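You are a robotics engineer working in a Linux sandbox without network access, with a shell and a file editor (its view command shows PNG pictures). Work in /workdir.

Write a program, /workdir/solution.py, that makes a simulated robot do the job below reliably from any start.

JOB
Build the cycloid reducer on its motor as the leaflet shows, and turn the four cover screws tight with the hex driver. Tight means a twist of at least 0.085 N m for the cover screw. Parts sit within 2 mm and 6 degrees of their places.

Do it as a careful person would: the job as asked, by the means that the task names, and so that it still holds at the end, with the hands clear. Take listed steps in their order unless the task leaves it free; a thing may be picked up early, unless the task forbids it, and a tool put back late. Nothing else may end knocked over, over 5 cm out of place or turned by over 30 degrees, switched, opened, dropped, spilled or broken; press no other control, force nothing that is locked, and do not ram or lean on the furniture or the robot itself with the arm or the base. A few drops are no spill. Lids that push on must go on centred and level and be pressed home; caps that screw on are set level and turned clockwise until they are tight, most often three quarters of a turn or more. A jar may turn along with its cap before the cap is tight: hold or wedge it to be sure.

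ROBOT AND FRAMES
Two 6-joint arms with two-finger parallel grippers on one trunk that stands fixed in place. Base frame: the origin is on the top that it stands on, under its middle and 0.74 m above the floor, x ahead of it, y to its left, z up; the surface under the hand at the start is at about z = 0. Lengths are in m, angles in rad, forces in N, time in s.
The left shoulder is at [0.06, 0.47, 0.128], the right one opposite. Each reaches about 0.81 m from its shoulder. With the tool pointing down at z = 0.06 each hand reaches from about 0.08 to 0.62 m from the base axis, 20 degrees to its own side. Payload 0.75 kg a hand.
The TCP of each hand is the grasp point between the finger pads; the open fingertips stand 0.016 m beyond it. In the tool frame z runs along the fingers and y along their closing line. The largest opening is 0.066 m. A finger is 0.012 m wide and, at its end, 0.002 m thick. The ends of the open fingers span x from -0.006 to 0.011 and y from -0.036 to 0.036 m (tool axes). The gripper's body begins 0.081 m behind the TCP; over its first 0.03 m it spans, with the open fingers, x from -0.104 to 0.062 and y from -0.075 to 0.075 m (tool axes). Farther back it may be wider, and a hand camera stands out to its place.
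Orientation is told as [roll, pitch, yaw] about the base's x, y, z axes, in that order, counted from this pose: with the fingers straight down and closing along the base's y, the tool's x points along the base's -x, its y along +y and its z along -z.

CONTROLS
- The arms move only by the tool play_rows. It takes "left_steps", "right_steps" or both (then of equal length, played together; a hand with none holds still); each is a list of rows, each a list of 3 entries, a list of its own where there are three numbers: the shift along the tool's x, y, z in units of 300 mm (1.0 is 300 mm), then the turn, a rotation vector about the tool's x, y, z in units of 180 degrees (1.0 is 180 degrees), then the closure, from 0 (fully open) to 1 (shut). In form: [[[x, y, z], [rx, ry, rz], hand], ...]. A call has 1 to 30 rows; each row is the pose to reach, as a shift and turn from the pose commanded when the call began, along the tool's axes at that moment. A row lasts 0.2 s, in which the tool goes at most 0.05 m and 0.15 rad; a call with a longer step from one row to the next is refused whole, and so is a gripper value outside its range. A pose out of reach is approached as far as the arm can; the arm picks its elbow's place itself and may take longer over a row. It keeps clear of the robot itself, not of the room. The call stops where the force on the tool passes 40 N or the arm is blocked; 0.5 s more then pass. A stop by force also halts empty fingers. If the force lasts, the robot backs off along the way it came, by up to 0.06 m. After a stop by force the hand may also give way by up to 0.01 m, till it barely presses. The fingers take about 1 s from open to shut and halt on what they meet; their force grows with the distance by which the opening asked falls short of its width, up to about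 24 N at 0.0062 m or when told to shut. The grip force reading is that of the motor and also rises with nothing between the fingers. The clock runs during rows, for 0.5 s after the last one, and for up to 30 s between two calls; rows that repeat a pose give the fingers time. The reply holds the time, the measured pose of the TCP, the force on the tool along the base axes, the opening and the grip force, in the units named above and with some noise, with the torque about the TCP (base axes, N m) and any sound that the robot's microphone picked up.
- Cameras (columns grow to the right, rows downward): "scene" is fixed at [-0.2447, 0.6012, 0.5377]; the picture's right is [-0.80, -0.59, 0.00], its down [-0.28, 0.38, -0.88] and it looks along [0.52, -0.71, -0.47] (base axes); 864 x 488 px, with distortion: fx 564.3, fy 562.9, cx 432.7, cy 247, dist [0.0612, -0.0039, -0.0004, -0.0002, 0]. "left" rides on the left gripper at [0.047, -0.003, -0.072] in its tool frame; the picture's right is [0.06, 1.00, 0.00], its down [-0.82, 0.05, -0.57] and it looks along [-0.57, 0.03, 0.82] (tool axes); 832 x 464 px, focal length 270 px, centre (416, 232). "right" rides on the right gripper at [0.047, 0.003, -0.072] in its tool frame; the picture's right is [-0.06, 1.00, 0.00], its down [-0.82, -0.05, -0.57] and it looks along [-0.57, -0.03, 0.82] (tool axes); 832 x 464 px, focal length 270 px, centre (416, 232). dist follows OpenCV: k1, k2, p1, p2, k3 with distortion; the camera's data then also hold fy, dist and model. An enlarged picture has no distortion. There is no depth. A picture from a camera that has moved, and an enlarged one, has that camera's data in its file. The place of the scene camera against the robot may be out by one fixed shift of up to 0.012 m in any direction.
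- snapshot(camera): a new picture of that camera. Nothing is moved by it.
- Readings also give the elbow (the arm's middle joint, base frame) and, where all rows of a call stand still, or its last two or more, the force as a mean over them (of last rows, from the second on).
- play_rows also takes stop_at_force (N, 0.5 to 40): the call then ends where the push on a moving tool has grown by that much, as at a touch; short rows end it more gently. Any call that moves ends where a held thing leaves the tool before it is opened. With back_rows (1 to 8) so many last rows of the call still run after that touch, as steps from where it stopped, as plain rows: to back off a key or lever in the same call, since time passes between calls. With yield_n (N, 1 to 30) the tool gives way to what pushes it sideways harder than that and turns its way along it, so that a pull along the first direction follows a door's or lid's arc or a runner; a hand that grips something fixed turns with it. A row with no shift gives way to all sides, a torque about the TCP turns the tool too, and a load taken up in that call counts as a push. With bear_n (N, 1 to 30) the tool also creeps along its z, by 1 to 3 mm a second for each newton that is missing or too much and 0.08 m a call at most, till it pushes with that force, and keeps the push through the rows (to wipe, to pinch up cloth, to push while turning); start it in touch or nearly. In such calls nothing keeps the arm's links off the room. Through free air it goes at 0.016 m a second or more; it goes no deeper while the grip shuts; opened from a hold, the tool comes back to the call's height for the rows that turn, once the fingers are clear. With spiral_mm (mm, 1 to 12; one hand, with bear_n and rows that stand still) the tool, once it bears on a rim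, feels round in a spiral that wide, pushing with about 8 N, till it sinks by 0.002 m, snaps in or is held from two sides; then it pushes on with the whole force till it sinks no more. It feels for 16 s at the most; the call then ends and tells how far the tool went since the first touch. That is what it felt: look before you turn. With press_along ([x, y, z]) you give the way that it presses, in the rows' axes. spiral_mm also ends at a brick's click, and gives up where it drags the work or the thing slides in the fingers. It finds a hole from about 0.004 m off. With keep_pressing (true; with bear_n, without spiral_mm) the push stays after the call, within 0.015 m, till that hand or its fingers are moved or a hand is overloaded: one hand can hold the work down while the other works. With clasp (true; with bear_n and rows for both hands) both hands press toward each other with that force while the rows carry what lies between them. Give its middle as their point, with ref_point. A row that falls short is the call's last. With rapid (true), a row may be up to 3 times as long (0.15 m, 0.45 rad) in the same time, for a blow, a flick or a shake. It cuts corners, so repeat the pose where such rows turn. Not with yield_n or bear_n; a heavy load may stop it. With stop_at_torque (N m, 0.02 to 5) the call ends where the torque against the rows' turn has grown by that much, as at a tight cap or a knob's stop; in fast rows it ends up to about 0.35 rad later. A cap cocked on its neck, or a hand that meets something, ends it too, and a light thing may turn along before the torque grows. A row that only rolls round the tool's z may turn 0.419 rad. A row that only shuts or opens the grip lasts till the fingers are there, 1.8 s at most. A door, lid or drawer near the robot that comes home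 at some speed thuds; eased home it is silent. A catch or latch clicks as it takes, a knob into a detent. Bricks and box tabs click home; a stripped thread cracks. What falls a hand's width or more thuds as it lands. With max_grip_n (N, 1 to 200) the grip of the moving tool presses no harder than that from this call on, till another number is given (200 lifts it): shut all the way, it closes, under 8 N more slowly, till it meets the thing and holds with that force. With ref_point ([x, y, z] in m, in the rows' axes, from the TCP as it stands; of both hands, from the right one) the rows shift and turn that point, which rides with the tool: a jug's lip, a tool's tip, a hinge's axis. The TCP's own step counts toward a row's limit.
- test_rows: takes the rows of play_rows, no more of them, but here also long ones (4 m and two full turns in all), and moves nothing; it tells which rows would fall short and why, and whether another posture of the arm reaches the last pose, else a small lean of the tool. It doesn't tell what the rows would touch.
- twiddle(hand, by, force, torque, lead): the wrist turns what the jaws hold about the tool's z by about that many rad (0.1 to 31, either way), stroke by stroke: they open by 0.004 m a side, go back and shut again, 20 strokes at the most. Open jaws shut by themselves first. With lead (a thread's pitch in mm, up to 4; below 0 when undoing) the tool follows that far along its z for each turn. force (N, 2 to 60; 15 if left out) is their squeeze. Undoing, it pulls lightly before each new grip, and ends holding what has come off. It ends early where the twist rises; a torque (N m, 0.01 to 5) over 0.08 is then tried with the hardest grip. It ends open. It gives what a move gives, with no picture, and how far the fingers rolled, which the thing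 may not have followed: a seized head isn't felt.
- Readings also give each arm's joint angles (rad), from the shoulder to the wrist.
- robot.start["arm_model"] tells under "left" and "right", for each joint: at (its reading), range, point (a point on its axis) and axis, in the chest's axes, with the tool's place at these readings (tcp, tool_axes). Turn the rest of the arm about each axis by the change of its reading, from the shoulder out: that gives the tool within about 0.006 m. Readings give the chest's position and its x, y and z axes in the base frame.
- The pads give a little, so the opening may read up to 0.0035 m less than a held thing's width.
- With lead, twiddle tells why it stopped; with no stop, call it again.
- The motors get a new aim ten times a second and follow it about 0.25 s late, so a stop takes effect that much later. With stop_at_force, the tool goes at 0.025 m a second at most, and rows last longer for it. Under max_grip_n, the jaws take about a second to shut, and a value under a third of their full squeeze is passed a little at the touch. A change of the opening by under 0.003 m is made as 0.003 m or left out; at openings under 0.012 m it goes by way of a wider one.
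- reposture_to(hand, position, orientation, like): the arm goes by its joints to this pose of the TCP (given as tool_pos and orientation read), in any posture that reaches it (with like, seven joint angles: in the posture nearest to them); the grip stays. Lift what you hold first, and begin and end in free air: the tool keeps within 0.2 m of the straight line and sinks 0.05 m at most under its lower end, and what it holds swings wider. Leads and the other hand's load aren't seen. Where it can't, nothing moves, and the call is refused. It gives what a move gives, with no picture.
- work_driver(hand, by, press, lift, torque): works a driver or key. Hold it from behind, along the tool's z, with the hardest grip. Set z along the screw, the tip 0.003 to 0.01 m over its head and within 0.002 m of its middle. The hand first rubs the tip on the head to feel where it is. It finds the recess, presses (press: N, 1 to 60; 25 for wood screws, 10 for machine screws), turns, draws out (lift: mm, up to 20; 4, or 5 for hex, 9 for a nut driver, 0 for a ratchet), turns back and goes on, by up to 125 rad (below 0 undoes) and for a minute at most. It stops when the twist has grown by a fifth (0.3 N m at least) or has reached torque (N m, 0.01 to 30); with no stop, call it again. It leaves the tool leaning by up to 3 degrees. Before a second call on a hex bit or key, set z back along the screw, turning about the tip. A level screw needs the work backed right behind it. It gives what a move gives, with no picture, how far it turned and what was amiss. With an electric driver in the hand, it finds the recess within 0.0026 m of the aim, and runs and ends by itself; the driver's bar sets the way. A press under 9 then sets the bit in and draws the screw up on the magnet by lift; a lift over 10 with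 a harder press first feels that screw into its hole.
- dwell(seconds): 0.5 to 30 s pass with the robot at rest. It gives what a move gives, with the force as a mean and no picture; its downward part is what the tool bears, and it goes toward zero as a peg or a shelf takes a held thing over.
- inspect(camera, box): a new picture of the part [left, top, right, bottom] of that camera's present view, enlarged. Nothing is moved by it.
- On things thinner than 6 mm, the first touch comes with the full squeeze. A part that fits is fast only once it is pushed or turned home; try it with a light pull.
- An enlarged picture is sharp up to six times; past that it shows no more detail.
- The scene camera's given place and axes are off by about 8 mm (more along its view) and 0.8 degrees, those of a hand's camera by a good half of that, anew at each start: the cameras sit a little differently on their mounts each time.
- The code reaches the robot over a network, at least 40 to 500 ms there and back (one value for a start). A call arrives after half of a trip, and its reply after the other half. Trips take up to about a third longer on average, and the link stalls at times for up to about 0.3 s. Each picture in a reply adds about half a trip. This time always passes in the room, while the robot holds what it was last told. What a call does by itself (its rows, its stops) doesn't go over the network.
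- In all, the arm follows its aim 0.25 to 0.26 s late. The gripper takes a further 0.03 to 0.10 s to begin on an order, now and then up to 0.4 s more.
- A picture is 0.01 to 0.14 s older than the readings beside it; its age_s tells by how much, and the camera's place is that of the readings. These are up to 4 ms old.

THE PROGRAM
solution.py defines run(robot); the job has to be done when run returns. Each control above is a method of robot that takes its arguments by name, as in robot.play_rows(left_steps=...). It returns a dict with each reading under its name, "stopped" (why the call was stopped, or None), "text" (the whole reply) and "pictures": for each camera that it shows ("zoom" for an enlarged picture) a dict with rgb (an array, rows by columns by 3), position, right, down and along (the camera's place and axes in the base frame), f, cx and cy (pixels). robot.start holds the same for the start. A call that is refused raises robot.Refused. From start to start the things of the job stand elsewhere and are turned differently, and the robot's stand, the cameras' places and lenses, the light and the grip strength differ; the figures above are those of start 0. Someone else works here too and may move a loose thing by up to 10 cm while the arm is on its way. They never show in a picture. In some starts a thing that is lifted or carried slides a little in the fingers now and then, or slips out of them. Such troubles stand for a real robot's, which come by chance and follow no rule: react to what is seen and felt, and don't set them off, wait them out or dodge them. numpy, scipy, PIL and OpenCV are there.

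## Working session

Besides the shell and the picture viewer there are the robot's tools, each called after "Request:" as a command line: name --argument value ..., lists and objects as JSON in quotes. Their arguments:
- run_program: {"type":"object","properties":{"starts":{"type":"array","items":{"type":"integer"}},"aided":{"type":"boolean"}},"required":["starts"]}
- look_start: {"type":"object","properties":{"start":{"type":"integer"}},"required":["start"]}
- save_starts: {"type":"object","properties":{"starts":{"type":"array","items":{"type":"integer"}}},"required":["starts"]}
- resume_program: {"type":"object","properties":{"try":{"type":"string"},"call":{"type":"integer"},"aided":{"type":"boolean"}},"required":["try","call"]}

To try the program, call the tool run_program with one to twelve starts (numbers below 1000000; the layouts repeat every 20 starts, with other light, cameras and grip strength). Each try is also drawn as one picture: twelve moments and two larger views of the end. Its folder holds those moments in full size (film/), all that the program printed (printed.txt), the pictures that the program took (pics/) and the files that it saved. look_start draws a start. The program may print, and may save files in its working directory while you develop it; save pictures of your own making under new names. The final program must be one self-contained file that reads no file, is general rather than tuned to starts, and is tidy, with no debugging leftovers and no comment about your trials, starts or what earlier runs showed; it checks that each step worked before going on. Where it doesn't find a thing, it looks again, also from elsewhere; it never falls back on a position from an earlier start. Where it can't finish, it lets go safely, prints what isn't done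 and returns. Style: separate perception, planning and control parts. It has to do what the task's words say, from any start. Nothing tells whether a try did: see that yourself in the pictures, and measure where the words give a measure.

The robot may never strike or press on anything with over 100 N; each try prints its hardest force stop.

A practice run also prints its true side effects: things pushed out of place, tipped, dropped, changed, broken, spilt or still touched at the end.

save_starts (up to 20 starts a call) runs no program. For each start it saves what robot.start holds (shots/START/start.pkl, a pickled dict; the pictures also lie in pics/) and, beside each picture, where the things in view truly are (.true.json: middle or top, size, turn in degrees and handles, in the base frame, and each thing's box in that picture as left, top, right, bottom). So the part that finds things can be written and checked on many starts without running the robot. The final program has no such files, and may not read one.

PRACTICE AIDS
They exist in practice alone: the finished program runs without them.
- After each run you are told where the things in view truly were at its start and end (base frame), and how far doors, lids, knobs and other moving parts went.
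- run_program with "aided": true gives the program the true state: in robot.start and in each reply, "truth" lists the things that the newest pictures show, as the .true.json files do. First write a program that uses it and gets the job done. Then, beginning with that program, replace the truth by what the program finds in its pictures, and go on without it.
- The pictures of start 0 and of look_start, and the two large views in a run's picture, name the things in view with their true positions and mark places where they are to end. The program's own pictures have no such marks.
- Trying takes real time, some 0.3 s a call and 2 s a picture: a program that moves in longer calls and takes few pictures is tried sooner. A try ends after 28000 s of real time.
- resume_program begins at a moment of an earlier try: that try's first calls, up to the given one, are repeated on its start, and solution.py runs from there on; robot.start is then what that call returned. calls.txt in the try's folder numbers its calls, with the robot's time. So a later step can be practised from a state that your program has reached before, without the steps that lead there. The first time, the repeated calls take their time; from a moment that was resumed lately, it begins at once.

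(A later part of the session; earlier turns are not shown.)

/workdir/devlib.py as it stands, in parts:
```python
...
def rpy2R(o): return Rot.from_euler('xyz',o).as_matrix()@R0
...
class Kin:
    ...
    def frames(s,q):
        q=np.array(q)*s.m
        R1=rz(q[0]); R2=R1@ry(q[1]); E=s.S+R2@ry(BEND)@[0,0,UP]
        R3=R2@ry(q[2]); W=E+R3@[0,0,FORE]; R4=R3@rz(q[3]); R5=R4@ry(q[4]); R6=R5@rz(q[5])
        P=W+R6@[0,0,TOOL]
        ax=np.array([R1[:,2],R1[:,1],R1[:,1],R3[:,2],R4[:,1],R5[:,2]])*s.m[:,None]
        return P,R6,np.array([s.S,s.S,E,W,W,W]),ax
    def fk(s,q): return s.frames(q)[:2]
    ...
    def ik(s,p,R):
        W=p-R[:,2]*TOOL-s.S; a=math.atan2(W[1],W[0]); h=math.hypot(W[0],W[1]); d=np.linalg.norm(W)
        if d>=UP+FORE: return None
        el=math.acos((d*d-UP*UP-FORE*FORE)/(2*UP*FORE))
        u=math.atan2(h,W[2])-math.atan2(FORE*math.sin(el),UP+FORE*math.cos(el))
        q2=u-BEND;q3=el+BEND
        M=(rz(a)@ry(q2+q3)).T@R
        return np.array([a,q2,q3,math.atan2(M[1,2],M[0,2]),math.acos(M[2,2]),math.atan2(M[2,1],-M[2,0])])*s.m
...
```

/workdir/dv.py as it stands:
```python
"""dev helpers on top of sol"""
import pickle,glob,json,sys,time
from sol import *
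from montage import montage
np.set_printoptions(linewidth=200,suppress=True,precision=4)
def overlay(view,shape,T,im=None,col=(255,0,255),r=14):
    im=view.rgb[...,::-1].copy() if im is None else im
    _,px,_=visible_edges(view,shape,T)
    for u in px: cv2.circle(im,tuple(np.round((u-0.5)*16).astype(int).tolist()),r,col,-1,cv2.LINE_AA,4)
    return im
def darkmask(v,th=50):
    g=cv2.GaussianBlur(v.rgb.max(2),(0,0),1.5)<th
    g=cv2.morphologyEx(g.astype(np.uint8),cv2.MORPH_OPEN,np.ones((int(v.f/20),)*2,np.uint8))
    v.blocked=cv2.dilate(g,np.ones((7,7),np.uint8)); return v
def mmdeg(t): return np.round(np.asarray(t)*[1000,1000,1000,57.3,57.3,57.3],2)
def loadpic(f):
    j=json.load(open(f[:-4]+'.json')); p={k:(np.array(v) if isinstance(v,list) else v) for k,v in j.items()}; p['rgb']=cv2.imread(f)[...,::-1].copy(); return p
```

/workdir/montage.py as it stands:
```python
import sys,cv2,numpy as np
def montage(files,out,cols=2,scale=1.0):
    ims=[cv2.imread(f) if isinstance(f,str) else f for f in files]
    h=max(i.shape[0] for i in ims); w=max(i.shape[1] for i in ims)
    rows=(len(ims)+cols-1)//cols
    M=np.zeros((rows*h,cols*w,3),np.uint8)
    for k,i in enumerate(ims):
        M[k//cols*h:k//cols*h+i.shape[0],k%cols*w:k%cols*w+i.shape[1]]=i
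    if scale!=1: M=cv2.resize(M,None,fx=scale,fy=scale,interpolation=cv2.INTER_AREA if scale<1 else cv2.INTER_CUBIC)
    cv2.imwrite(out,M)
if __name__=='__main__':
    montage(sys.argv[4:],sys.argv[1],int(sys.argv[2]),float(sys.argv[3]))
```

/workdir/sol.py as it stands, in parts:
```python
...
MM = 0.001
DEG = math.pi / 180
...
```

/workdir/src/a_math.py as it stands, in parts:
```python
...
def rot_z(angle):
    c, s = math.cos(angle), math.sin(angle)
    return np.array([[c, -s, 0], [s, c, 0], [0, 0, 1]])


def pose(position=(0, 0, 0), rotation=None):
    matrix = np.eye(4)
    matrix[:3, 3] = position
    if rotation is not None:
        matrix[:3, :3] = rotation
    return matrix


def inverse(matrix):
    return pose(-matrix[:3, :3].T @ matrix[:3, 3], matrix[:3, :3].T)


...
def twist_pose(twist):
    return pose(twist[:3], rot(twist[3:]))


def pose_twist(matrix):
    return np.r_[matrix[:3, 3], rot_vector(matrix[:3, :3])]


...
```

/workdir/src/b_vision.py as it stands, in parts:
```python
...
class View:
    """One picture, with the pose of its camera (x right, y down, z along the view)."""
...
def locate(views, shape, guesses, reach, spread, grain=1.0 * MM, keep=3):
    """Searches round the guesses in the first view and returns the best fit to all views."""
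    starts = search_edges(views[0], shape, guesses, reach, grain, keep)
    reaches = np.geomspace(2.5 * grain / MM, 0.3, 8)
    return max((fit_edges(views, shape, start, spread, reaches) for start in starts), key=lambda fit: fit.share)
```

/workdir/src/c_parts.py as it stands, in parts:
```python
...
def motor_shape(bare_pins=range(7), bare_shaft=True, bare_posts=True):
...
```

Request:
run_program --starts '[1,21,41,61]'

```text
start 1: the program ran to its end; ended at 328 s after 261 calls; force stops 0; side effects: none; picture: runs/007_start1/film.png
truly, at the start (base frame, m): ring roller middle [0.106, 0.341, 0.008], turned -65.0 degrees; ring roller middle [0.3, 0.196, 0.008], turned 143.0 degrees; ring roller middle [0.121, 0.119, 0.008], turned 72.0 degrees; ring roller middle [0.175, 0.146, 0.008], turned -127.0 degrees; ring roller middle [0.389, 0.178, 0.008], turned 81.0 degrees; ring roller middle [0.285, -0.041, 0.008], turned -165.0 degrees; ring roller middle [0.39, 0.3, 0.008], turned 36.0 degrees; eccentric cam middle [0.129, 0.072, 0.009], turned 150.0 degrees; cycloid disc middle [0.037, 0.204, 0.009], turned -173.0 degrees; output flange middle [0.221, 0.356, 0.025], turned 56.0 degrees; output bearing middle [0.353, -0.18, 0.006], turned 85.0 degrees; reducer cover middle [0.37, -0.313, 0.01], turned -113.0 degrees; cover screw middle [0.093, -0.04, 0.004], turned -166.0 degrees; cover screw middle [0.196, -0.077, 0.004], turned -14.0 degrees; cover screw middle [0.171, -0.219, 0.004], turned -72.0 degrees; cover screw middle [0.378, 0.037, 0.004], turned 63.0 degrees
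truly, at the end (base frame, m): ring roller middle [0.106, 0.341, 0.008], turned -65.0 degrees; ring roller middle [0.3, 0.196, 0.008], turned 143.0 degrees; ring roller middle [0.121, 0.119, 0.008], turned 72.0 degrees; ring roller middle [0.175, 0.146, 0.008], turned -127.0 degrees; ring roller middle [0.389, 0.178, 0.008], turned 81.0 degrees; ring roller middle [0.285, -0.041, 0.008], turned -165.0 degrees; ring roller middle [0.39, 0.3, 0.008], turned 36.0 degrees; eccentric cam middle [0.129, 0.072, 0.009], turned 150.0 degrees; cycloid disc middle [0.037, 0.204, 0.009], turned -173.0 degrees; output flange middle [0.221, 0.356, 0.025], turned 56.0 degrees; output bearing middle [0.353, -0.18, 0.006], turned 85.0 degrees; reducer cover middle [0.37, -0.313, 0.01], turned -113.0 degrees; cover screw middle [0.093, -0.04, 0.004], turned -166.0 degrees; cover screw middle [0.196, -0.077, 0.004], turned -14.0 degrees; cover screw middle [0.171, -0.219, 0.004], turned -72.0 degrees; cover screw middle [0.378, 0.037, 0.004], turned 63.0 degrees
left go [0.22 0.3  0.2 ] err [ 0.6  1.3 -1.2] [0.45 0.12 0.04] F [0.6 0.7 3.7] w 0.066 None t 5.7 real 0.9 []
left go [0.22 0.3  0.2 ] err [-0.3  0.9 -1.6] [ 0.45  0.12 -0.08] F [2.8 0.  3.1] w 0.0461 None t 8.1 real 1.0 []
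left go [0.22 0.3  0.2 ] err [-0.6  0.5 -1.7] [ 0.35  0.29 -0.08] F [-0.3 -0.4  0.5] w 0.026 None t 10.5 real 1.0 []
left go [0.22 0.3  0.2 ] err [-0.7  0.6 -1.8] [ 0.35  0.29 -0.08] F [-1.4 -0.2  0.2] w 0.01 None t 13.1 real 1.4 []
left go [0.22 0.3  0.2 ] err [-0.7  0.6 -2. ] [ 0.35  0.34 -0.08] F [-1.4  0.8  0.5] w 0.0 None t 15.5 real 1.0 []
left go [0.22 0.3  0.2 ] err [-0.7  0.7 -2.1] [ 0.35  0.34 -0.08] F [-0.6  0.4  1. ] w 0.066 None t 18.6 real 1.4 []
right go [ 0.22 -0.3   0.2 ] err [ 1.  -0.7 -1.2] [-0.15  0.17  0.2 ] F [-0.1  0.7  2.9] w 0.066 None t 170.2 real 0.8 []
right go [ 0.22 -0.3   0.2 ] err [ 0.7 -0.7 -1.5] [-0.15  0.17  0.2 ] F [0.1 0.  1.9] w 0.0461 None t 172.6 real 0.9 []
right go [ 0.22 -0.3   0.2 ] err [ 0.4 -0.8 -2.2] [-0.25  0.23  0.25] F [2.3 0.8 3.1] w 0.026 None t 175.0 real 0.9 []
right go [ 0.22 -0.3   0.2 ] err [ 0.3 -0.8 -2.4] [-0.25  0.23  0.25] F [ 0.3 -0.5  1.5] w 0.01 None t 177.4 real 0.9 []
right go [ 0.22 -0.3   0.2 ] err [ 0.2 -0.8 -2.5] [-0.3   0.34  0.28] F [ 0.4 -0.8  2.1] w 0.0 None t 179.8 real 0.9 []
right go [ 0.22 -0.3   0.2 ] err [ 0.1 -0.8 -2.7] [-0.3   0.34  0.28] F [ 0.7 -1.3  1. ] w 0.066 None t 182.8 real 1.1 []

start 21: the program ran to its end; ended at 401 s after 261 calls; force stops 0; side effects: none; picture: runs/007_start21/film.png
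truly, at the start (base frame, m): ring roller middle [0.106, 0.341, 0.008], turned -65.0 degrees; ring roller middle [0.3, 0.196, 0.008], turned 143.0 degrees; ring roller middle [0.121, 0.119, 0.008], turned 72.0 degrees; ring roller middle [0.175, 0.146, 0.008], turned -127.0 degrees; ring roller middle [0.389, 0.178, 0.008], turned 81.0 degrees; ring roller middle [0.285, -0.041, 0.008], turned -165.0 degrees; ring roller middle [0.39, 0.3, 0.008], turned 36.0 degrees; eccentric cam middle [0.129, 0.072, 0.009], turned 150.0 degrees; cycloid disc middle [0.037, 0.204, 0.009], turned -173.0 degrees; output flange middle [0.221, 0.356, 0.025], turned 56.0 degrees; output bearing middle [0.353, -0.18, 0.006], turned 85.0 degrees; reducer cover middle [0.37, -0.313, 0.01], turned -113.0 degrees; cover screw middle [0.093, -0.04, 0.004], turned -166.0 degrees; cover screw middle [0.196, -0.077, 0.004], turned -14.0 degrees; cover screw middle [0.171, -0.219, 0.004], turned -72.0 degrees; cover screw middle [0.378, 0.037, 0.004], turned 63.0 degrees
truly, at the end (base frame, m): ring roller middle [0.106, 0.341, 0.008], turned -65.0 degrees; ring roller middle [0.3, 0.196, 0.008], turned 143.0 degrees; ring roller middle [0.121, 0.119, 0.008], turned 72.0 degrees; ring roller middle [0.175, 0.146, 0.008], turned -127.0 degrees; ring roller middle [0.389, 0.178, 0.008], turned 81.0 degrees; ring roller middle [0.285, -0.041, 0.008], turned -165.0 degrees; ring roller middle [0.39, 0.3, 0.008], turned 36.0 degrees; eccentric cam middle [0.129, 0.072, 0.009], turned 150.0 degrees; cycloid disc middle [0.037, 0.204, 0.009], turned -173.0 degrees; output flange middle [0.221, 0.356, 0.025], turned 56.0 degrees; output bearing middle [0.353, -0.18, 0.006], turned 85.0 degrees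; reducer cover middle [0.37, -0.313, 0.01], turned -113.0 degrees; cover screw middle [0.093, -0.04, 0.004], turned -166.0 degrees; cover screw middle [0.196, -0.077, 0.004], turned -14.0 degrees; cover screw middle [0.171, -0.219, 0.004], turned -72.0 degrees; cover screw middle [0.378, 0.037, 0.004], turned 63.0 degrees
left go [0.22 0.3  0.2 ] err [ 0.   1.2 -0.9] [ 0.3   0.29 -0.05] F [1.3 1.2 2.2] w 0.066 None t 6.7 real 1.1 []
left go [0.22 0.3  0.2 ] err [-0.2  1.4 -1.4] [ 0.3   0.29 -0.05] F [ 1.  -0.2  2.7] w 0.0459 None t 10.0 real 1.2 []
left go [0.22 0.3  0.2 ] err [-0.3  1.4 -1.7] [ 0.4   0.29 -0.11] F [-0.4  0.   0.9] w 0.026 None t 13.4 real 1.2 []
left go [0.22 0.3  0.2 ] err [-0.3  1.3 -1.9] [ 0.45  0.34 -0.13] F [0.3 0.2 0.5] w 0.0099 None t 16.8 real 1.2 []
left go [0.22 0.3  0.2 ] err [-0.3  1.3 -2.2] [ 0.45  0.34 -0.02] F [-0.6  0.3  2.2] w 0.0 None t 20.1 real 1.3 []
left go [0.22 0.3  0.2 ] err [-0.4  1.3 -2.4] [ 0.55  0.34 -0.07] F [-0.2  1.3  1.8] w 0.0654 None t 24.1 real 1.4 []
right go [ 0.22 -0.3   0.2 ] err [ 0.2 -1.1 -1. ] [-0.1   0.06  0.28] F [ 0.8 -0.5  3.7] w 0.066 None t 207.7 real 1.0 []
right go [ 0.22 -0.3   0.2 ] err [ 0.1 -1.  -1.5] [-0.35  0.12 -0.09] F [-0.2 -0.8  2.2] w 0.0459 None t 211.0 real 1.1 []
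right go [ 0.22 -0.3   0.2 ] err [ 0.  -1.1 -1.8] [-0.35  0.12 -0.09] F [ 0.6 -0.3  2.7] w 0.026 None t 214.6 real 1.1 []
right go [ 0.22 -0.3   0.2 ] err [-0.1 -1.1 -2. ] [-0.35  0.29 -0.21] F [0.7 0.5 1.6] w 0.0099 None t 217.9 real 1.1 []
right go [ 0.22 -0.3   0.2 ] err [-0.2 -1.1 -2.2] [-0.35  0.29 -0.21] F [-1.2 -0.5  1.4] w 0.0 None t 221.3 real 1.1 []
right go [ 0.22 -0.3   0.2 ] err [-0.2 -1.1 -2.7] [-0.35  0.29 -0.21] F [-1.3 -0.7  1.2] w 0.066 None t 225.2 real 1.4 []

start 41: the program ran to its end; ended at 366 s after 261 calls; force stops 0; side effects: none; picture: runs/007_start41/film.png
truly, at the start (base frame, m): ring roller middle [0.106, 0.341, 0.008], turned -65.0 degrees; ring roller middle [0.3, 0.196, 0.008], turned 143.0 degrees; ring roller middle [0.121, 0.119, 0.008], turned 72.0 degrees; ring roller middle [0.175, 0.146, 0.008], turned -127.0 degrees; ring roller middle [0.389, 0.178, 0.008], turned 81.0 degrees; ring roller middle [0.285, -0.041, 0.008], turned -165.0 degrees; ring roller middle [0.39, 0.3, 0.008], turned 36.0 degrees; eccentric cam middle [0.129, 0.072, 0.009], turned 150.0 degrees; cycloid disc middle [0.037, 0.204, 0.009], turned -173.0 degrees; output flange middle [0.221, 0.356, 0.025], turned 56.0 degrees; output bearing middle [0.353, -0.18, 0.006], turned 85.0 degrees; reducer cover middle [0.37, -0.313, 0.01], turned -113.0 degrees; cover screw middle [0.093, -0.04, 0.004], turned -166.0 degrees; cover screw middle [0.196, -0.077, 0.004], turned -14.0 degrees; cover screw middle [0.171, -0.219, 0.004], turned -72.0 degrees; cover screw middle [0.378, 0.037, 0.004], turned 63.0 degrees
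truly, at the end (base frame, m): ring roller middle [0.106, 0.341, 0.008], turned -65.0 degrees; ring roller middle [0.3, 0.196, 0.008], turned 143.0 degrees; ring roller middle [0.121, 0.119, 0.008], turned 72.0 degrees; ring roller middle [0.175, 0.146, 0.008], turned -127.0 degrees; ring roller middle [0.389, 0.178, 0.008], turned 81.0 degrees; ring roller middle [0.285, -0.041, 0.008], turned -165.0 degrees; ring roller middle [0.39, 0.3, 0.008], turned 36.0 degrees; eccentric cam middle [0.129, 0.072, 0.009], turned 150.0 degrees; cycloid disc middle [0.037, 0.204, 0.009], turned -173.0 degrees; output flange middle [0.221, 0.356, 0.025], turned 56.0 degrees; output bearing middle [0.353, -0.18, 0.006], turned 85.0 degrees; reducer cover middle [0.37, -0.313, 0.01], turned -113.0 degrees; cover screw middle [0.093, -0.04, 0.004], turned -166.0 degrees; cover screw middle [0.196, -0.077, 0.004], turned -14.0 degrees; cover screw middle [0.171, -0.219, 0.004], turned -72.0 degrees; cover screw middle [0.378, 0.037, 0.004], turned 63.0 degrees
left go [0.22 0.3  0.2 ] err [ 0.9  0.7 -1.2] [ 0.35 -0.23 -0.13] F [0.6 1.  3. ] w 0.066 None t 6.0 real 1.0 []
left go [0.22 0.3  0.2 ] err [ 0.1  0.  -1.8] [ 0.15  0.17 -0.2 ] F [ 0.2 -0.6  3.1] w 0.046 None t 8.9 real 1.2 []
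left go [0.22 0.3  0.2 ] err [-0.1  0.2 -2. ] [ 0.25  0.29 -0.14] F [-0.8  1.1  0.4] w 0.026 None t 11.9 real 1.1 []
left go [0.22 0.3  0.2 ] err [-0.3  0.4 -2.3] [ 0.25  0.34 -0.14] F [ 3.1 -1.9  2.8] w 0.0099 None t 14.8 real 1.1 []
left go [0.22 0.3  0.2 ] err [-0.1  0.5 -2.4] [ 0.35  0.34 -0.19] F [ 1.8 -1.2  2.6] w 0.0 None t 17.7 real 1.1 []
left go [0.22 0.3  0.2 ] err [-0.3  0.5 -2.7] [ 0.35  0.34 -0.19] F [ 1.4 -1.2  2. ] w 0.0655 None t 21.3 real 1.4 []
right go [ 0.22 -0.3   0.2 ] err [ 0.4 -1.  -1. ] [-0.35  0.17  0.02] F [ 0.1 -0.2  1.6] w 0.066 None t 189.8 real 0.8 []
right go [ 0.22 -0.3   0.2 ] err [ 0.1 -0.8 -1.3] [-0.25  0.23 -0.09] F [-0.8  0.3  1.4] w 0.046 None t 192.8 real 1.0 []
right go [ 0.22 -0.3   0.2 ] err [-0.7 -0.4 -1.7] [-0.45  0.29 -0.04] F [ 0.7 -0.6  1. ] w 0.026 None t 195.7 real 1.0 []
right go [ 0.22 -0.3   0.2 ] err [-0.7 -0.4 -1.8] [-0.45  0.34 -0.04] F [0.  0.5 1.4] w 0.0099 None t 198.6 real 1.2 []
right go [ 0.22 -0.3   0.2 ] err [-0.7 -0.4 -2. ] [-0.45  0.34 -0.04] F [-1.2 -0.3  1. ] w 0.0 None t 201.6 real 1.0 []
right go [ 0.22 -0.3   0.2 ] err [-0.7 -0.4 -2.1] [-0.45  0.34 -0.04] F [-0.2 -0.1  0.9] w 0.066 None t 205.1 real 1.3 []

start 61: the program ran to its end; ended at 332 s after 261 calls; force stops 0; side effects: none; picture: runs/007_start61/film.png
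truly, at the start (base frame, m): ring roller middle [0.106, 0.341, 0.008], turned -65.0 degrees; ring roller middle [0.3, 0.196, 0.008], turned 143.0 degrees; ring roller middle [0.121, 0.119, 0.008], turned 72.0 degrees; ring roller middle [0.175, 0.146, 0.008], turned -127.0 degrees; ring roller middle [0.389, 0.178, 0.008], turned 81.0 degrees; ring roller middle [0.285, -0.041, 0.008], turned -165.0 degrees; ring roller middle [0.39, 0.3, 0.008], turned 36.0 degrees; eccentric cam middle [0.129, 0.072, 0.009], turned 150.0 degrees; cycloid disc middle [0.037, 0.204, 0.009], turned -173.0 degrees; output flange middle [0.221, 0.356, 0.025], turned 56.0 degrees; output bearing middle [0.353, -0.18, 0.006], turned 85.0 degrees; reducer cover middle [0.37, -0.313, 0.01], turned -113.0 degrees; cover screw middle [0.093, -0.04, 0.004], turned -166.0 degrees; cover screw middle [0.196, -0.077, 0.004], turned -14.0 degrees; cover screw middle [0.171, -0.219, 0.004], turned -72.0 degrees; cover screw middle [0.378, 0.037, 0.004], turned 63.0 degrees
truly, at the end (base frame, m): ring roller middle [0.106, 0.341, 0.008], turned -65.0 degrees; ring roller middle [0.3, 0.196, 0.008], turned 143.0 degrees; ring roller middle [0.121, 0.119, 0.008], turned 72.0 degrees; ring roller middle [0.175, 0.146, 0.008], turned -127.0 degrees; ring roller middle [0.389, 0.178, 0.008], turned 81.0 degrees; ring roller middle [0.285, -0.041, 0.008], turned -165.0 degrees; ring roller middle [0.39, 0.3, 0.008], turned 36.0 degrees; eccentric cam middle [0.129, 0.072, 0.009], turned 150.0 degrees; cycloid disc middle [0.037, 0.204, 0.009], turned -173.0 degrees; output flange middle [0.221, 0.356, 0.025], turned 56.0 degrees; output bearing middle [0.353, -0.18, 0.006], turned 85.0 degrees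; reducer cover middle [0.37, -0.313, 0.01], turned -113.0 degrees; cover screw middle [0.093, -0.04, 0.004], turned -166.0 degrees; cover screw middle [0.196, -0.077, 0.004], turned -14.0 degrees; cover screw middle [0.171, -0.219, 0.004], turned -72.0 degrees; cover screw middle [0.378, 0.037, 0.004], turned 63.0 degrees
left go [0.22 0.3  0.2 ] err [ 0.5  1.  -1.7] [ 0.65  0.23 -0.07] F [ 1.2 -0.8  2.4] w 0.066 None t 5.9 real 0.9 []
left go [0.22 0.3  0.2 ] err [ 0.3  0.9 -1.8] [ 0.55  0.23 -0.13] F [-0.6  0.3  1.2] w 0.046 None t 8.5 real 1.1 []
left go [0.22 0.3  0.2 ] err [ 0.1  0.9 -2. ] [ 0.6   0.34 -0.1 ] F [ 1.6 -1.7  2.5] w 0.026 None t 10.9 real 1.0 []
left go [0.22 0.3  0.2 ] err [ 0.   1.  -2.2] [ 0.6   0.35 -0.04] F [ 2.7 -1.   1.8] w 0.01 None t 13.4 real 1.0 []
left go [0.22 0.3  0.2 ] err [-0.1  1.  -2.5] [ 0.6   0.35 -0.04] F [ 1.3 -1.4  2.4] w 0.0 None t 15.8 real 1.0 []
left go [0.22 0.3  0.2 ] err [-0.3  1.2 -2.7] [ 0.6   0.35 -0.04] F [ 1.5 -1.2  2.4] w 0.066 None t 18.9 real 1.6 []
right go [ 0.22 -0.3   0.2 ] err [ 0.2 -0.7 -1.2] [-0.25  0.17  0.25] F [-2.3 -0.7  1.1] w 0.066 None t 172.5 real 0.8 []
right go [ 0.22 -0.3   0.2 ] err [-0.1 -0.4 -1.3] [-0.15  0.34  0.08] F [1.3 0.5 2.7] w 0.046 None t 175.4 real 1.0 []
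right go [ 0.22 -0.3   0.2 ] err [-0.6 -0.3 -2. ] [-0.35  0.23  0.19] F [ 0.7 -0.3  2.3] w 0.026 None t 178.0 real 1.0 []
right go [ 0.22 -0.3   0.2 ] err [-0.6 -0.4 -2.2] [-0.25  0.34  0.14] F [0.9 0.8 1.8] w 0.01 None t 180.6 real 0.9 []
right go [ 0.22 -0.3   0.2 ] err [-0.5 -0.6 -2.4] [-0.25  0.34  0.25] F [0.5 0.3 1.3] w 0.0 None t 183.0 real 0.9 []
right go [ 0.22 -0.3   0.2 ] err [-0.4 -0.4 -2.5] [-0.3   0.29  0.17] F [2.9 1.7 1.6] w 0.066 None t 186.1 real 1.1 []
```

```bash
cd /workdir; d=$(ls -d runs/*_start1 | tail -1); echo $d; cat $d/printed.txt | cut -c1-200; python3 montage.py v/a.png 2 1 $d/f_left_{0,60,100}_{full,z}.png
```

```text
runs/007_start1
left go [0.22 0.3  0.2 ] err [ 0.6  1.3 -1.2] [0.45 0.12 0.04] F [0.6 0.7 3.7] w 0.066 None t 5.7 real 0.9 []
left go [0.22 0.3  0.2 ] err [-0.3  0.9 -1.6] [ 0.45  0.12 -0.08] F [2.8 0.  3.1] w 0.0461 None t 8.1 real 1.0 []
left go [0.22 0.3  0.2 ] err [-0.6  0.5 -1.7] [ 0.35  0.29 -0.08] F [-0.3 -0.4  0.5] w 0.026 None t 10.5 real 1.0 []
left go [0.22 0.3  0.2 ] err [-0.7  0.6 -1.8] [ 0.35  0.29 -0.08] F [-1.4 -0.2  0.2] w 0.01 None t 13.1 real 1.4 []
left go [0.22 0.3  0.2 ] err [-0.7  0.6 -2. ] [ 0.35  0.34 -0.08] F [-1.4  0.8  0.5] w 0.0 None t 15.5 real 1.0 []
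left go [0.22 0.3  0.2 ] err [-0.7  0.7 -2.1] [ 0.35  0.34 -0.08] F [-0.6  0.4  1. ] w 0.066 None t 18.6 real 1.4 []
right go [ 0.22 -0.3   0.2 ] err [ 1.  -0.7 -1.2] [-0.15  0.17  0.2 ] F [-0.1  0.7  2.9] w 0.066 None t 170.2 real 0.8 []
right go [ 0.22 -0.3   0.2 ] err [ 0.7 -0.7 -1.5] [-0.15  0.17  0.2 ] F [0.1 0.  1.9] w 0.0461 None t 172.6 real 0.9 []
right go [ 0.22 -0.3   0.2 ] err [ 0.4 -0.8 -2.2] [-0.25  0.23  0.25] F [2.3 0.8 3.1] w 0.026 None t 175.0 real 0.9 []
right go [ 0.22 -0.3   0.2 ] err [ 0.3 -0.8 -2.4] [-0.25  0.23  0.25] F [ 0.3 -0.5  1.5] w 0.01 None t 177.4 real 0.9 []
right go [ 0.22 -0.3   0.2 ] err [ 0.2 -0.8 -2.5] [-0.3   0.34  0.28] F [ 0.4 -0.8  2.1] w 0.0 None t 179.8 real 0.9 []
right go [ 0.22 -0.3   0.2 ] err [ 0.1 -0.8 -2.7] [-0.3   0.34  0.28] F [ 0.7 -1.3  1. ] w 0.066 None t 182.8 real 1.1 []
```

View /workdir/v/a.png

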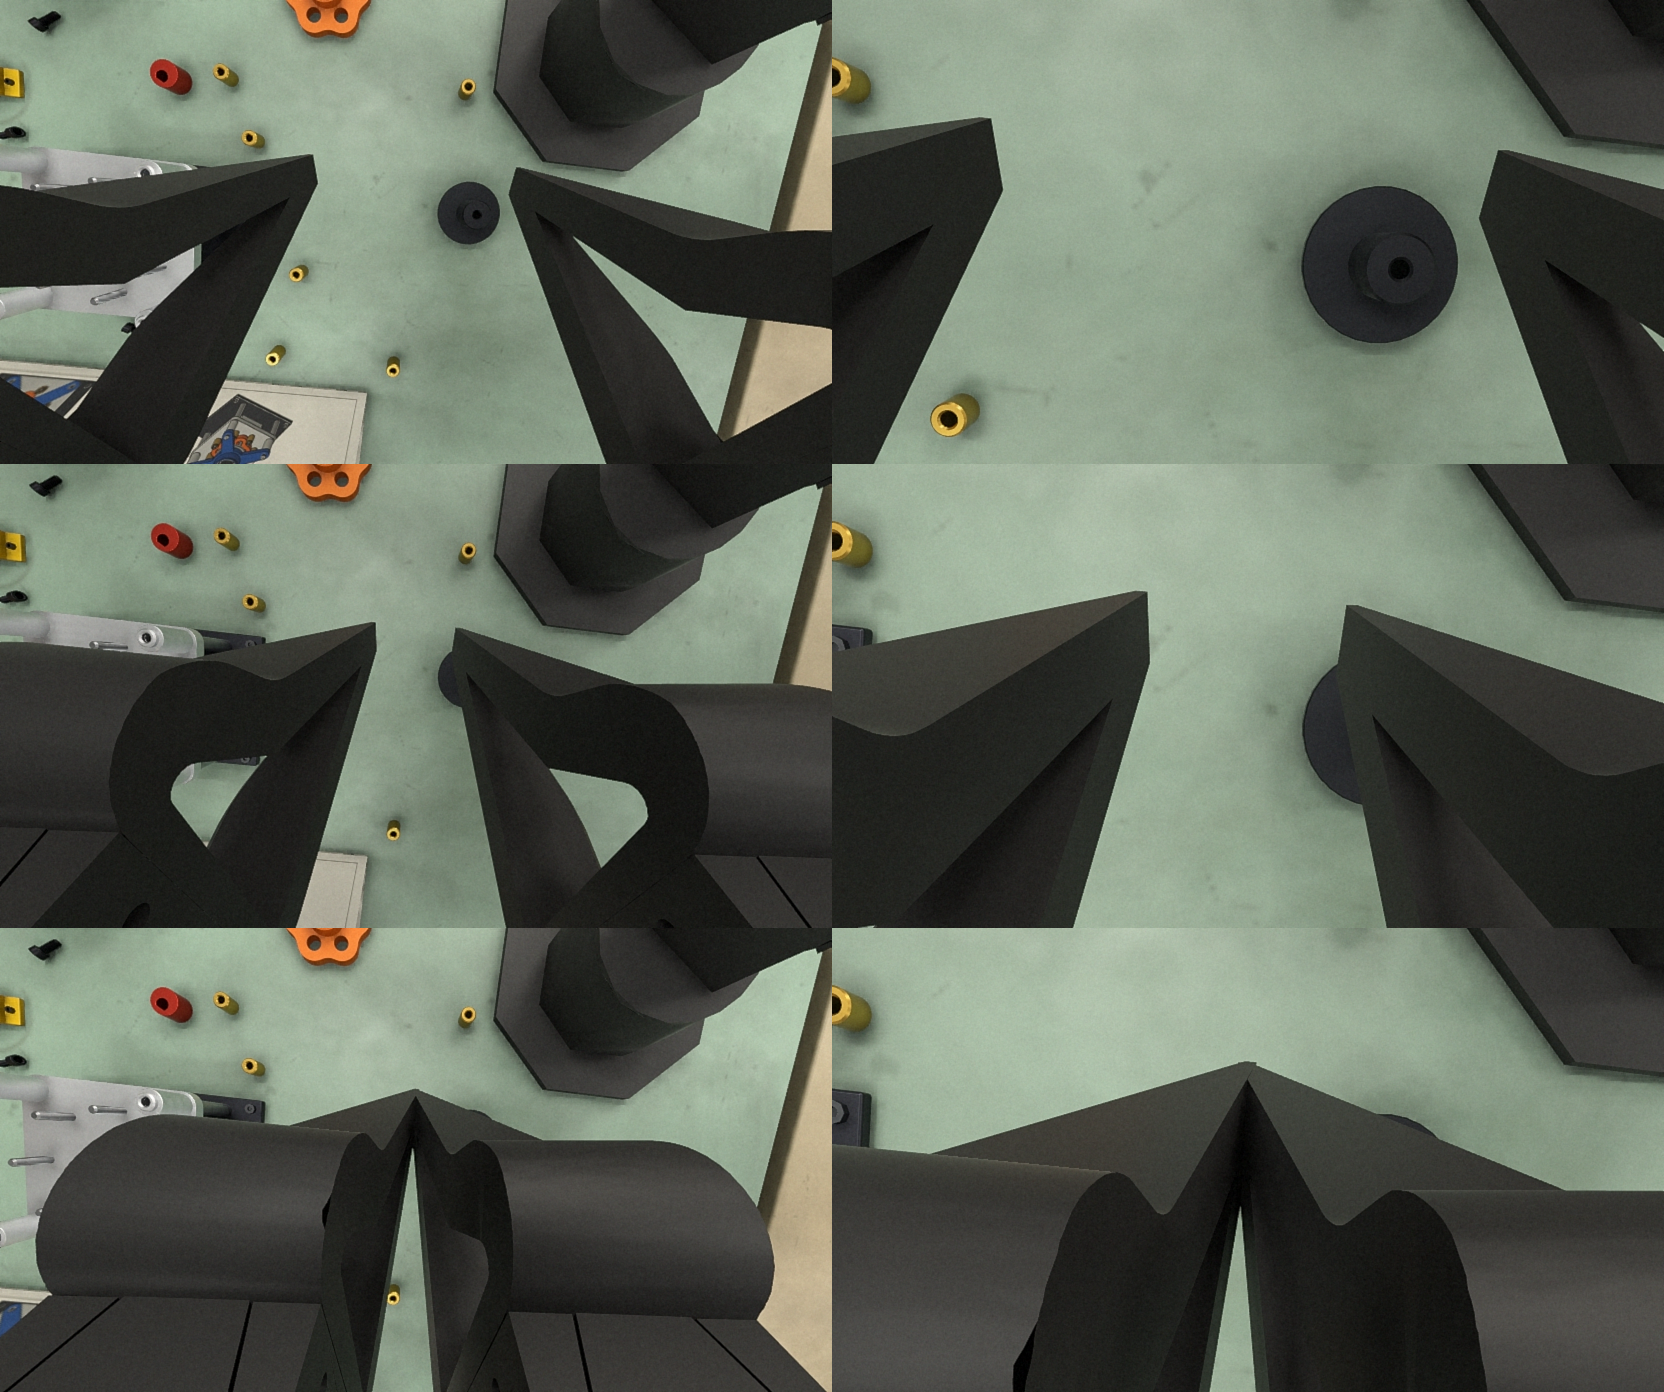

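```bash
cd /workdir; cat > t2.py <<'E'
from dv import *
S=motor_shape();out={}
for st in(1,21,41,61):
    log=pickle.load(open('runs/007_start%d/log.pkl'%st,'rb'));o=[]
    for side,q,r,p in log:
        v=darkmask(View(p),60)
        G=[pose([0.2705,0.0718,0.058+dz],rot_z(-np.pi/2+a*DEG)) for a in(-6,-3,0,3,6) for dz in(-.008,0,.008)]
        f=locate([v],S,G,0.035,[.03,.03,.03,.1,.1,.1],1.5*MM)
        o.append((side,q,{k:r[k] for k in r if k!='pictures'},v.camera,f.pose,f.share,f.count,f.information))
    print(st,np.round([x[5] for x in o],2)); out[st]=o
pickle.dump(out,open('v/cal.pkl','wb'))
E
python3 t2.py
```

```text
1 [0.87 0.87 0.81 0.88 0.84 0.83 0.81 0.88 0.85 0.84 0.87 0.8  0.85 0.76 0.8  0.84 0.82 0.84 0.41 0.85 0.91 0.86 0.82 0.84 0.8  0.83 0.86 0.86 0.83 0.87 0.87 0.79 0.84 0.83 0.86 0.86 0.82 0.82 0.78
 0.84 0.83 0.85 0.83 0.85 0.8  0.84 0.84 0.79 0.82 0.77 0.81 0.85 0.77 0.84 0.86 0.81 0.86 0.76 0.82 0.85 0.81 0.8  0.75 0.84 0.8  0.82 0.74 0.86 0.79 0.8  0.81 0.87]
21 [0.58 0.72 0.63 0.67 0.73 0.62 0.66 0.68 0.68 0.62 0.71 0.66 0.68 0.64 0.64 0.77 0.65 0.71 0.68 0.68 0.73 0.7  0.66 0.72 0.57 0.63 0.71 0.65 0.62 0.73 0.66 0.69 0.66 0.75 0.63 0.7  0.8  0.85 0.8
 0.8  0.82 0.87 0.84 0.86 0.85 0.86 0.85 0.86 0.83 0.87 0.85 0.82 0.83 0.84 0.34 0.8  0.85 0.32 0.86 0.85 0.84 0.81 0.75 0.84 0.81 0.83 0.78 0.86 0.85 0.84 0.82 0.51]
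41 [0.79 0.86 0.78 0.85 0.82 0.81 0.8  0.87 0.8  0.83 0.87 0.81 0.84 0.78 0.83 0.87 0.83 0.82 0.87 0.83 0.87 0.83 0.8  0.82 0.76 0.77 0.86 0.82 0.79 0.82 0.85 0.83 0.79 0.82 0.86 0.84 0.64 0.25 0.62
 0.67 0.63 0.66 0.65 0.68 0.69 0.67 0.71 0.69 0.64 0.6  0.63 0.73 0.62 0.74 0.63 0.65 0.71 0.65 0.62 0.66 0.69 0.66 0.64 0.68 0.63 0.66 0.57 0.65 0.66 0.68 0.65 0.7 ]
61 [0.8  0.89 0.79 0.86 0.83 0.85 0.86 0.89 0.85 0.83 0.86 0.84 0.85 0.79 0.84 0.84 0.82 0.88 0.89 0.83 0.89 0.87 0.85 0.85 0.78 0.78 0.87 0.86 0.79 0.85 0.87 0.84 0.81 0.86 0.87 0.85 0.61 0.71 0.59
 0.58 0.66 0.58 0.66 0.67 0.65 0.61 0.65 0.59 0.73 0.57 0.7  0.65 0.66 0.68 0.63 0.67 0.68 0.65 0.55 0.54 0.67 0.64 0.66 0.62 0.6  0.7  0.56 0.7  0.67 0.65 0.62 0.66]
```

```bash
cd /workdir; cat > t3.py <<'E'
from dv import *
from devlib import Kin,rpy2R
from scipy.optimize import least_squares
D=pickle.load(open('v/cal.pkl','rb'))
def grav(K,q):
    P,R,o,ax=K.frames(q)
    # unit gravity torques of point masses: elbow, wrist, hand
    H=P-R[:,2]*0.11
    t=lambda X:np.einsum('ij,ij->i',ax,np.cross(X-o,[0,0,-1.]))
    return t(o[2])*[1,1,0,0,0,0]*1.0+t(o[3])*[1,1,1,0,0,0]*0.5+t(H)*1.0
for st,o in D.items():
  for side in('left','right'):
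    K=Kin(side);d=[x for x in o if x[0]==side and x[5]>0.55]
    mounts=[inverse(pose(x[2][side+'_tool_pos'],rpy2R(x[2][side+'_orientation'])))@x[3] for x in d]
    Mt=pose(np.mean([m[:3,3] for m in mounts],0),Rotation.from_matrix([m[:3,:3] for m in mounts]).mean().as_matrix())
    if st==1: print(Mt)
    Q=[]
    for x in d:
        T=x[3]@inverse(Mt);Q.append(K.ik(T[:3,3],T[:3,:3]))
    G=[grav(K,q) for q in Q]
    def res(p,raw=False):
        out=[]
        for x,q,g in zip(d,Q,G):
            P,R=K.fk(q+p[:6]+p[6:12]*g)
            C=pose(P,R)@twist_pose(p[12:18])@Mt
            est=C@inverse(x[3])@x[4]
            e=pose_twist(inverse(est)@pose([.2705+p[18],.0718+p[19],.058+p[21]],rot_z(-np.pi/2+p[20])))
            out.append(e if raw else e/[.001,.001,.001,.004,.004,.004])
        if raw: return np.array(out)
        return np.r_[np.concatenate(out),p/np.r_[[0.05]*6,[0.1]*6,[.005]*3,[.008]*3,.002,.002,.01,.001]]
    s=least_squares(res,np.zeros(22),loss='soft_l1');p=s.x
    e=res(p,True)
    print(st,side,len(d),'off',np.round(p[:6]*57.3,1),'flex',np.round(p[6:12]*57.3,1),'mount',mmdeg(p[12:18]),np.round(p[18:]*1000,1))
    print('     raw',mmdeg(np.sqrt((res(p*0,True)**2).mean(0))),'rms',mmdeg(np.sqrt((e**2).mean(0))))
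E
python3 t3.py
```

```text
[[ 0.0592 -0.8168 -0.5739  0.0485]
 [ 0.9982  0.0485  0.0341 -0.0027]
 [ 0.     -0.5749  0.8182 -0.0705]
 [ 0.      0.      0.      1.    ]]
1 left 35 off [ 0.2 -0.2  0.2  0.4 -1.4  3. ] flex [ 0.   0.1 -0.   0.3  0.3  0. ] mount [-8.54  1.18  2.97  0.44  0.51 -0.05] [ 1.5 -1.7 -6.3  0.7]
     raw [9.37 6.47 4.18 0.6  1.32 3.16] rms [0.13 0.16 0.16 0.07 0.07 0.02]
[[-0.0602 -0.8167 -0.5739  0.0477]
 [ 0.9982 -0.0495 -0.0343  0.003 ]
 [-0.0004 -0.5749  0.8182 -0.071 ]
 [ 0.      0.      0.      1.    ]]
1 right 36 off [ 0.5  0.2 -0.  -1.9  0.1 -1.8] flex [-0.   0.1  0.3 -1.   0.4  0. ] mount [ 0.44  3.09  2.28 -0.13 -0.19 -0.04] [-0.8 -3.9 -0.7  0.5]
     raw [4.26 3.66 7.39 1.56 1.21 2.11] rms [0.22 0.22 0.33 0.07 0.05 0.03]
21 left 36 off [-0.  -0.3  0.2  0.3 -1.3  2.7] flex [0.  0.2 0.1 1.7 0.5 0. ] mount [ 1.8  -3.81 -3.97 -0.21 -0.36 -0.05] [ 1.3 -2.2 -3.2  0.7]
     raw [5.34 3.91 4.23 0.59 1.33 2.94] rms [0.22 0.22 0.29 0.09 0.12 0.03]
21 right 33 off [ 0.5  0.3  0.  -1.9  0.1 -1.5] flex [ 0.  -0.   0.1 -0.8 -0.1  0. ] mount [-6.05  0.51  5.02 -0.44 -0.   -0.03] [-0.6 -2.2  0.1  0.3]
     raw [4.7  5.   8.92 1.5  1.26 1.82] rms [0.22 0.23 0.35 0.07 0.05 0.04]
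41 left 36 off [-0.1 -0.3  0.1  0.5 -1.4  2.9] flex [ 0.   0.2  0.3  0.7 -0.2 -0. ] mount [ 2.28 -4.85  0.75 -0.27 -0.4  -0.05] [ 1.3 -2.8 -2.6  0.5]
     raw [5.81 4.25 1.73 0.6  1.47 3.13] rms [0.15 0.14 0.22 0.07 0.07 0.02]
41 right 35 off [ 0.5  0.2  0.3 -1.9  0.2 -1.6] flex [ 0.   0.  -0.3 -0.7  1.   0. ] mount [ 9.55  3.1  -5.42  0.15  0.18 -0.04] [-0.5 -2.   0.3  0.1]
     raw [7.39 9.02 4.16 1.65 1.29 1.9 ] rms [0.25 0.25 0.37 0.07 0.1  0.04]
61 left 36 off [ 0.  -0.2  0.2  0.4 -1.4  2.8] flex [ 0.   0.1  0.1  0.3 -0.2 -0. ] mount [ 3.69 -2.51 -0.52 -0.46 -0.47 -0.05] [ 1.  -1.2 -3.7  0.5]
     raw [6.18 4.13 1.6  0.74 1.43 3.06] rms [0.13 0.14 0.17 0.06 0.07 0.02]
61 right 34 off [ 0.6  0.3 -0.2 -1.9  0.1 -1.6] flex [-0.  -0.   0.6 -1.  -0.1 -0. ] mount [-4.17  6.79  1.21 -0.11  0.15 -0.04] [-0.5 -3.   1.3  0.2]
     raw [7.23 4.68 6.97 1.63 1.31 1.89] rms [0.26 0.28 0.38 0.08 0.13 0.04]
```

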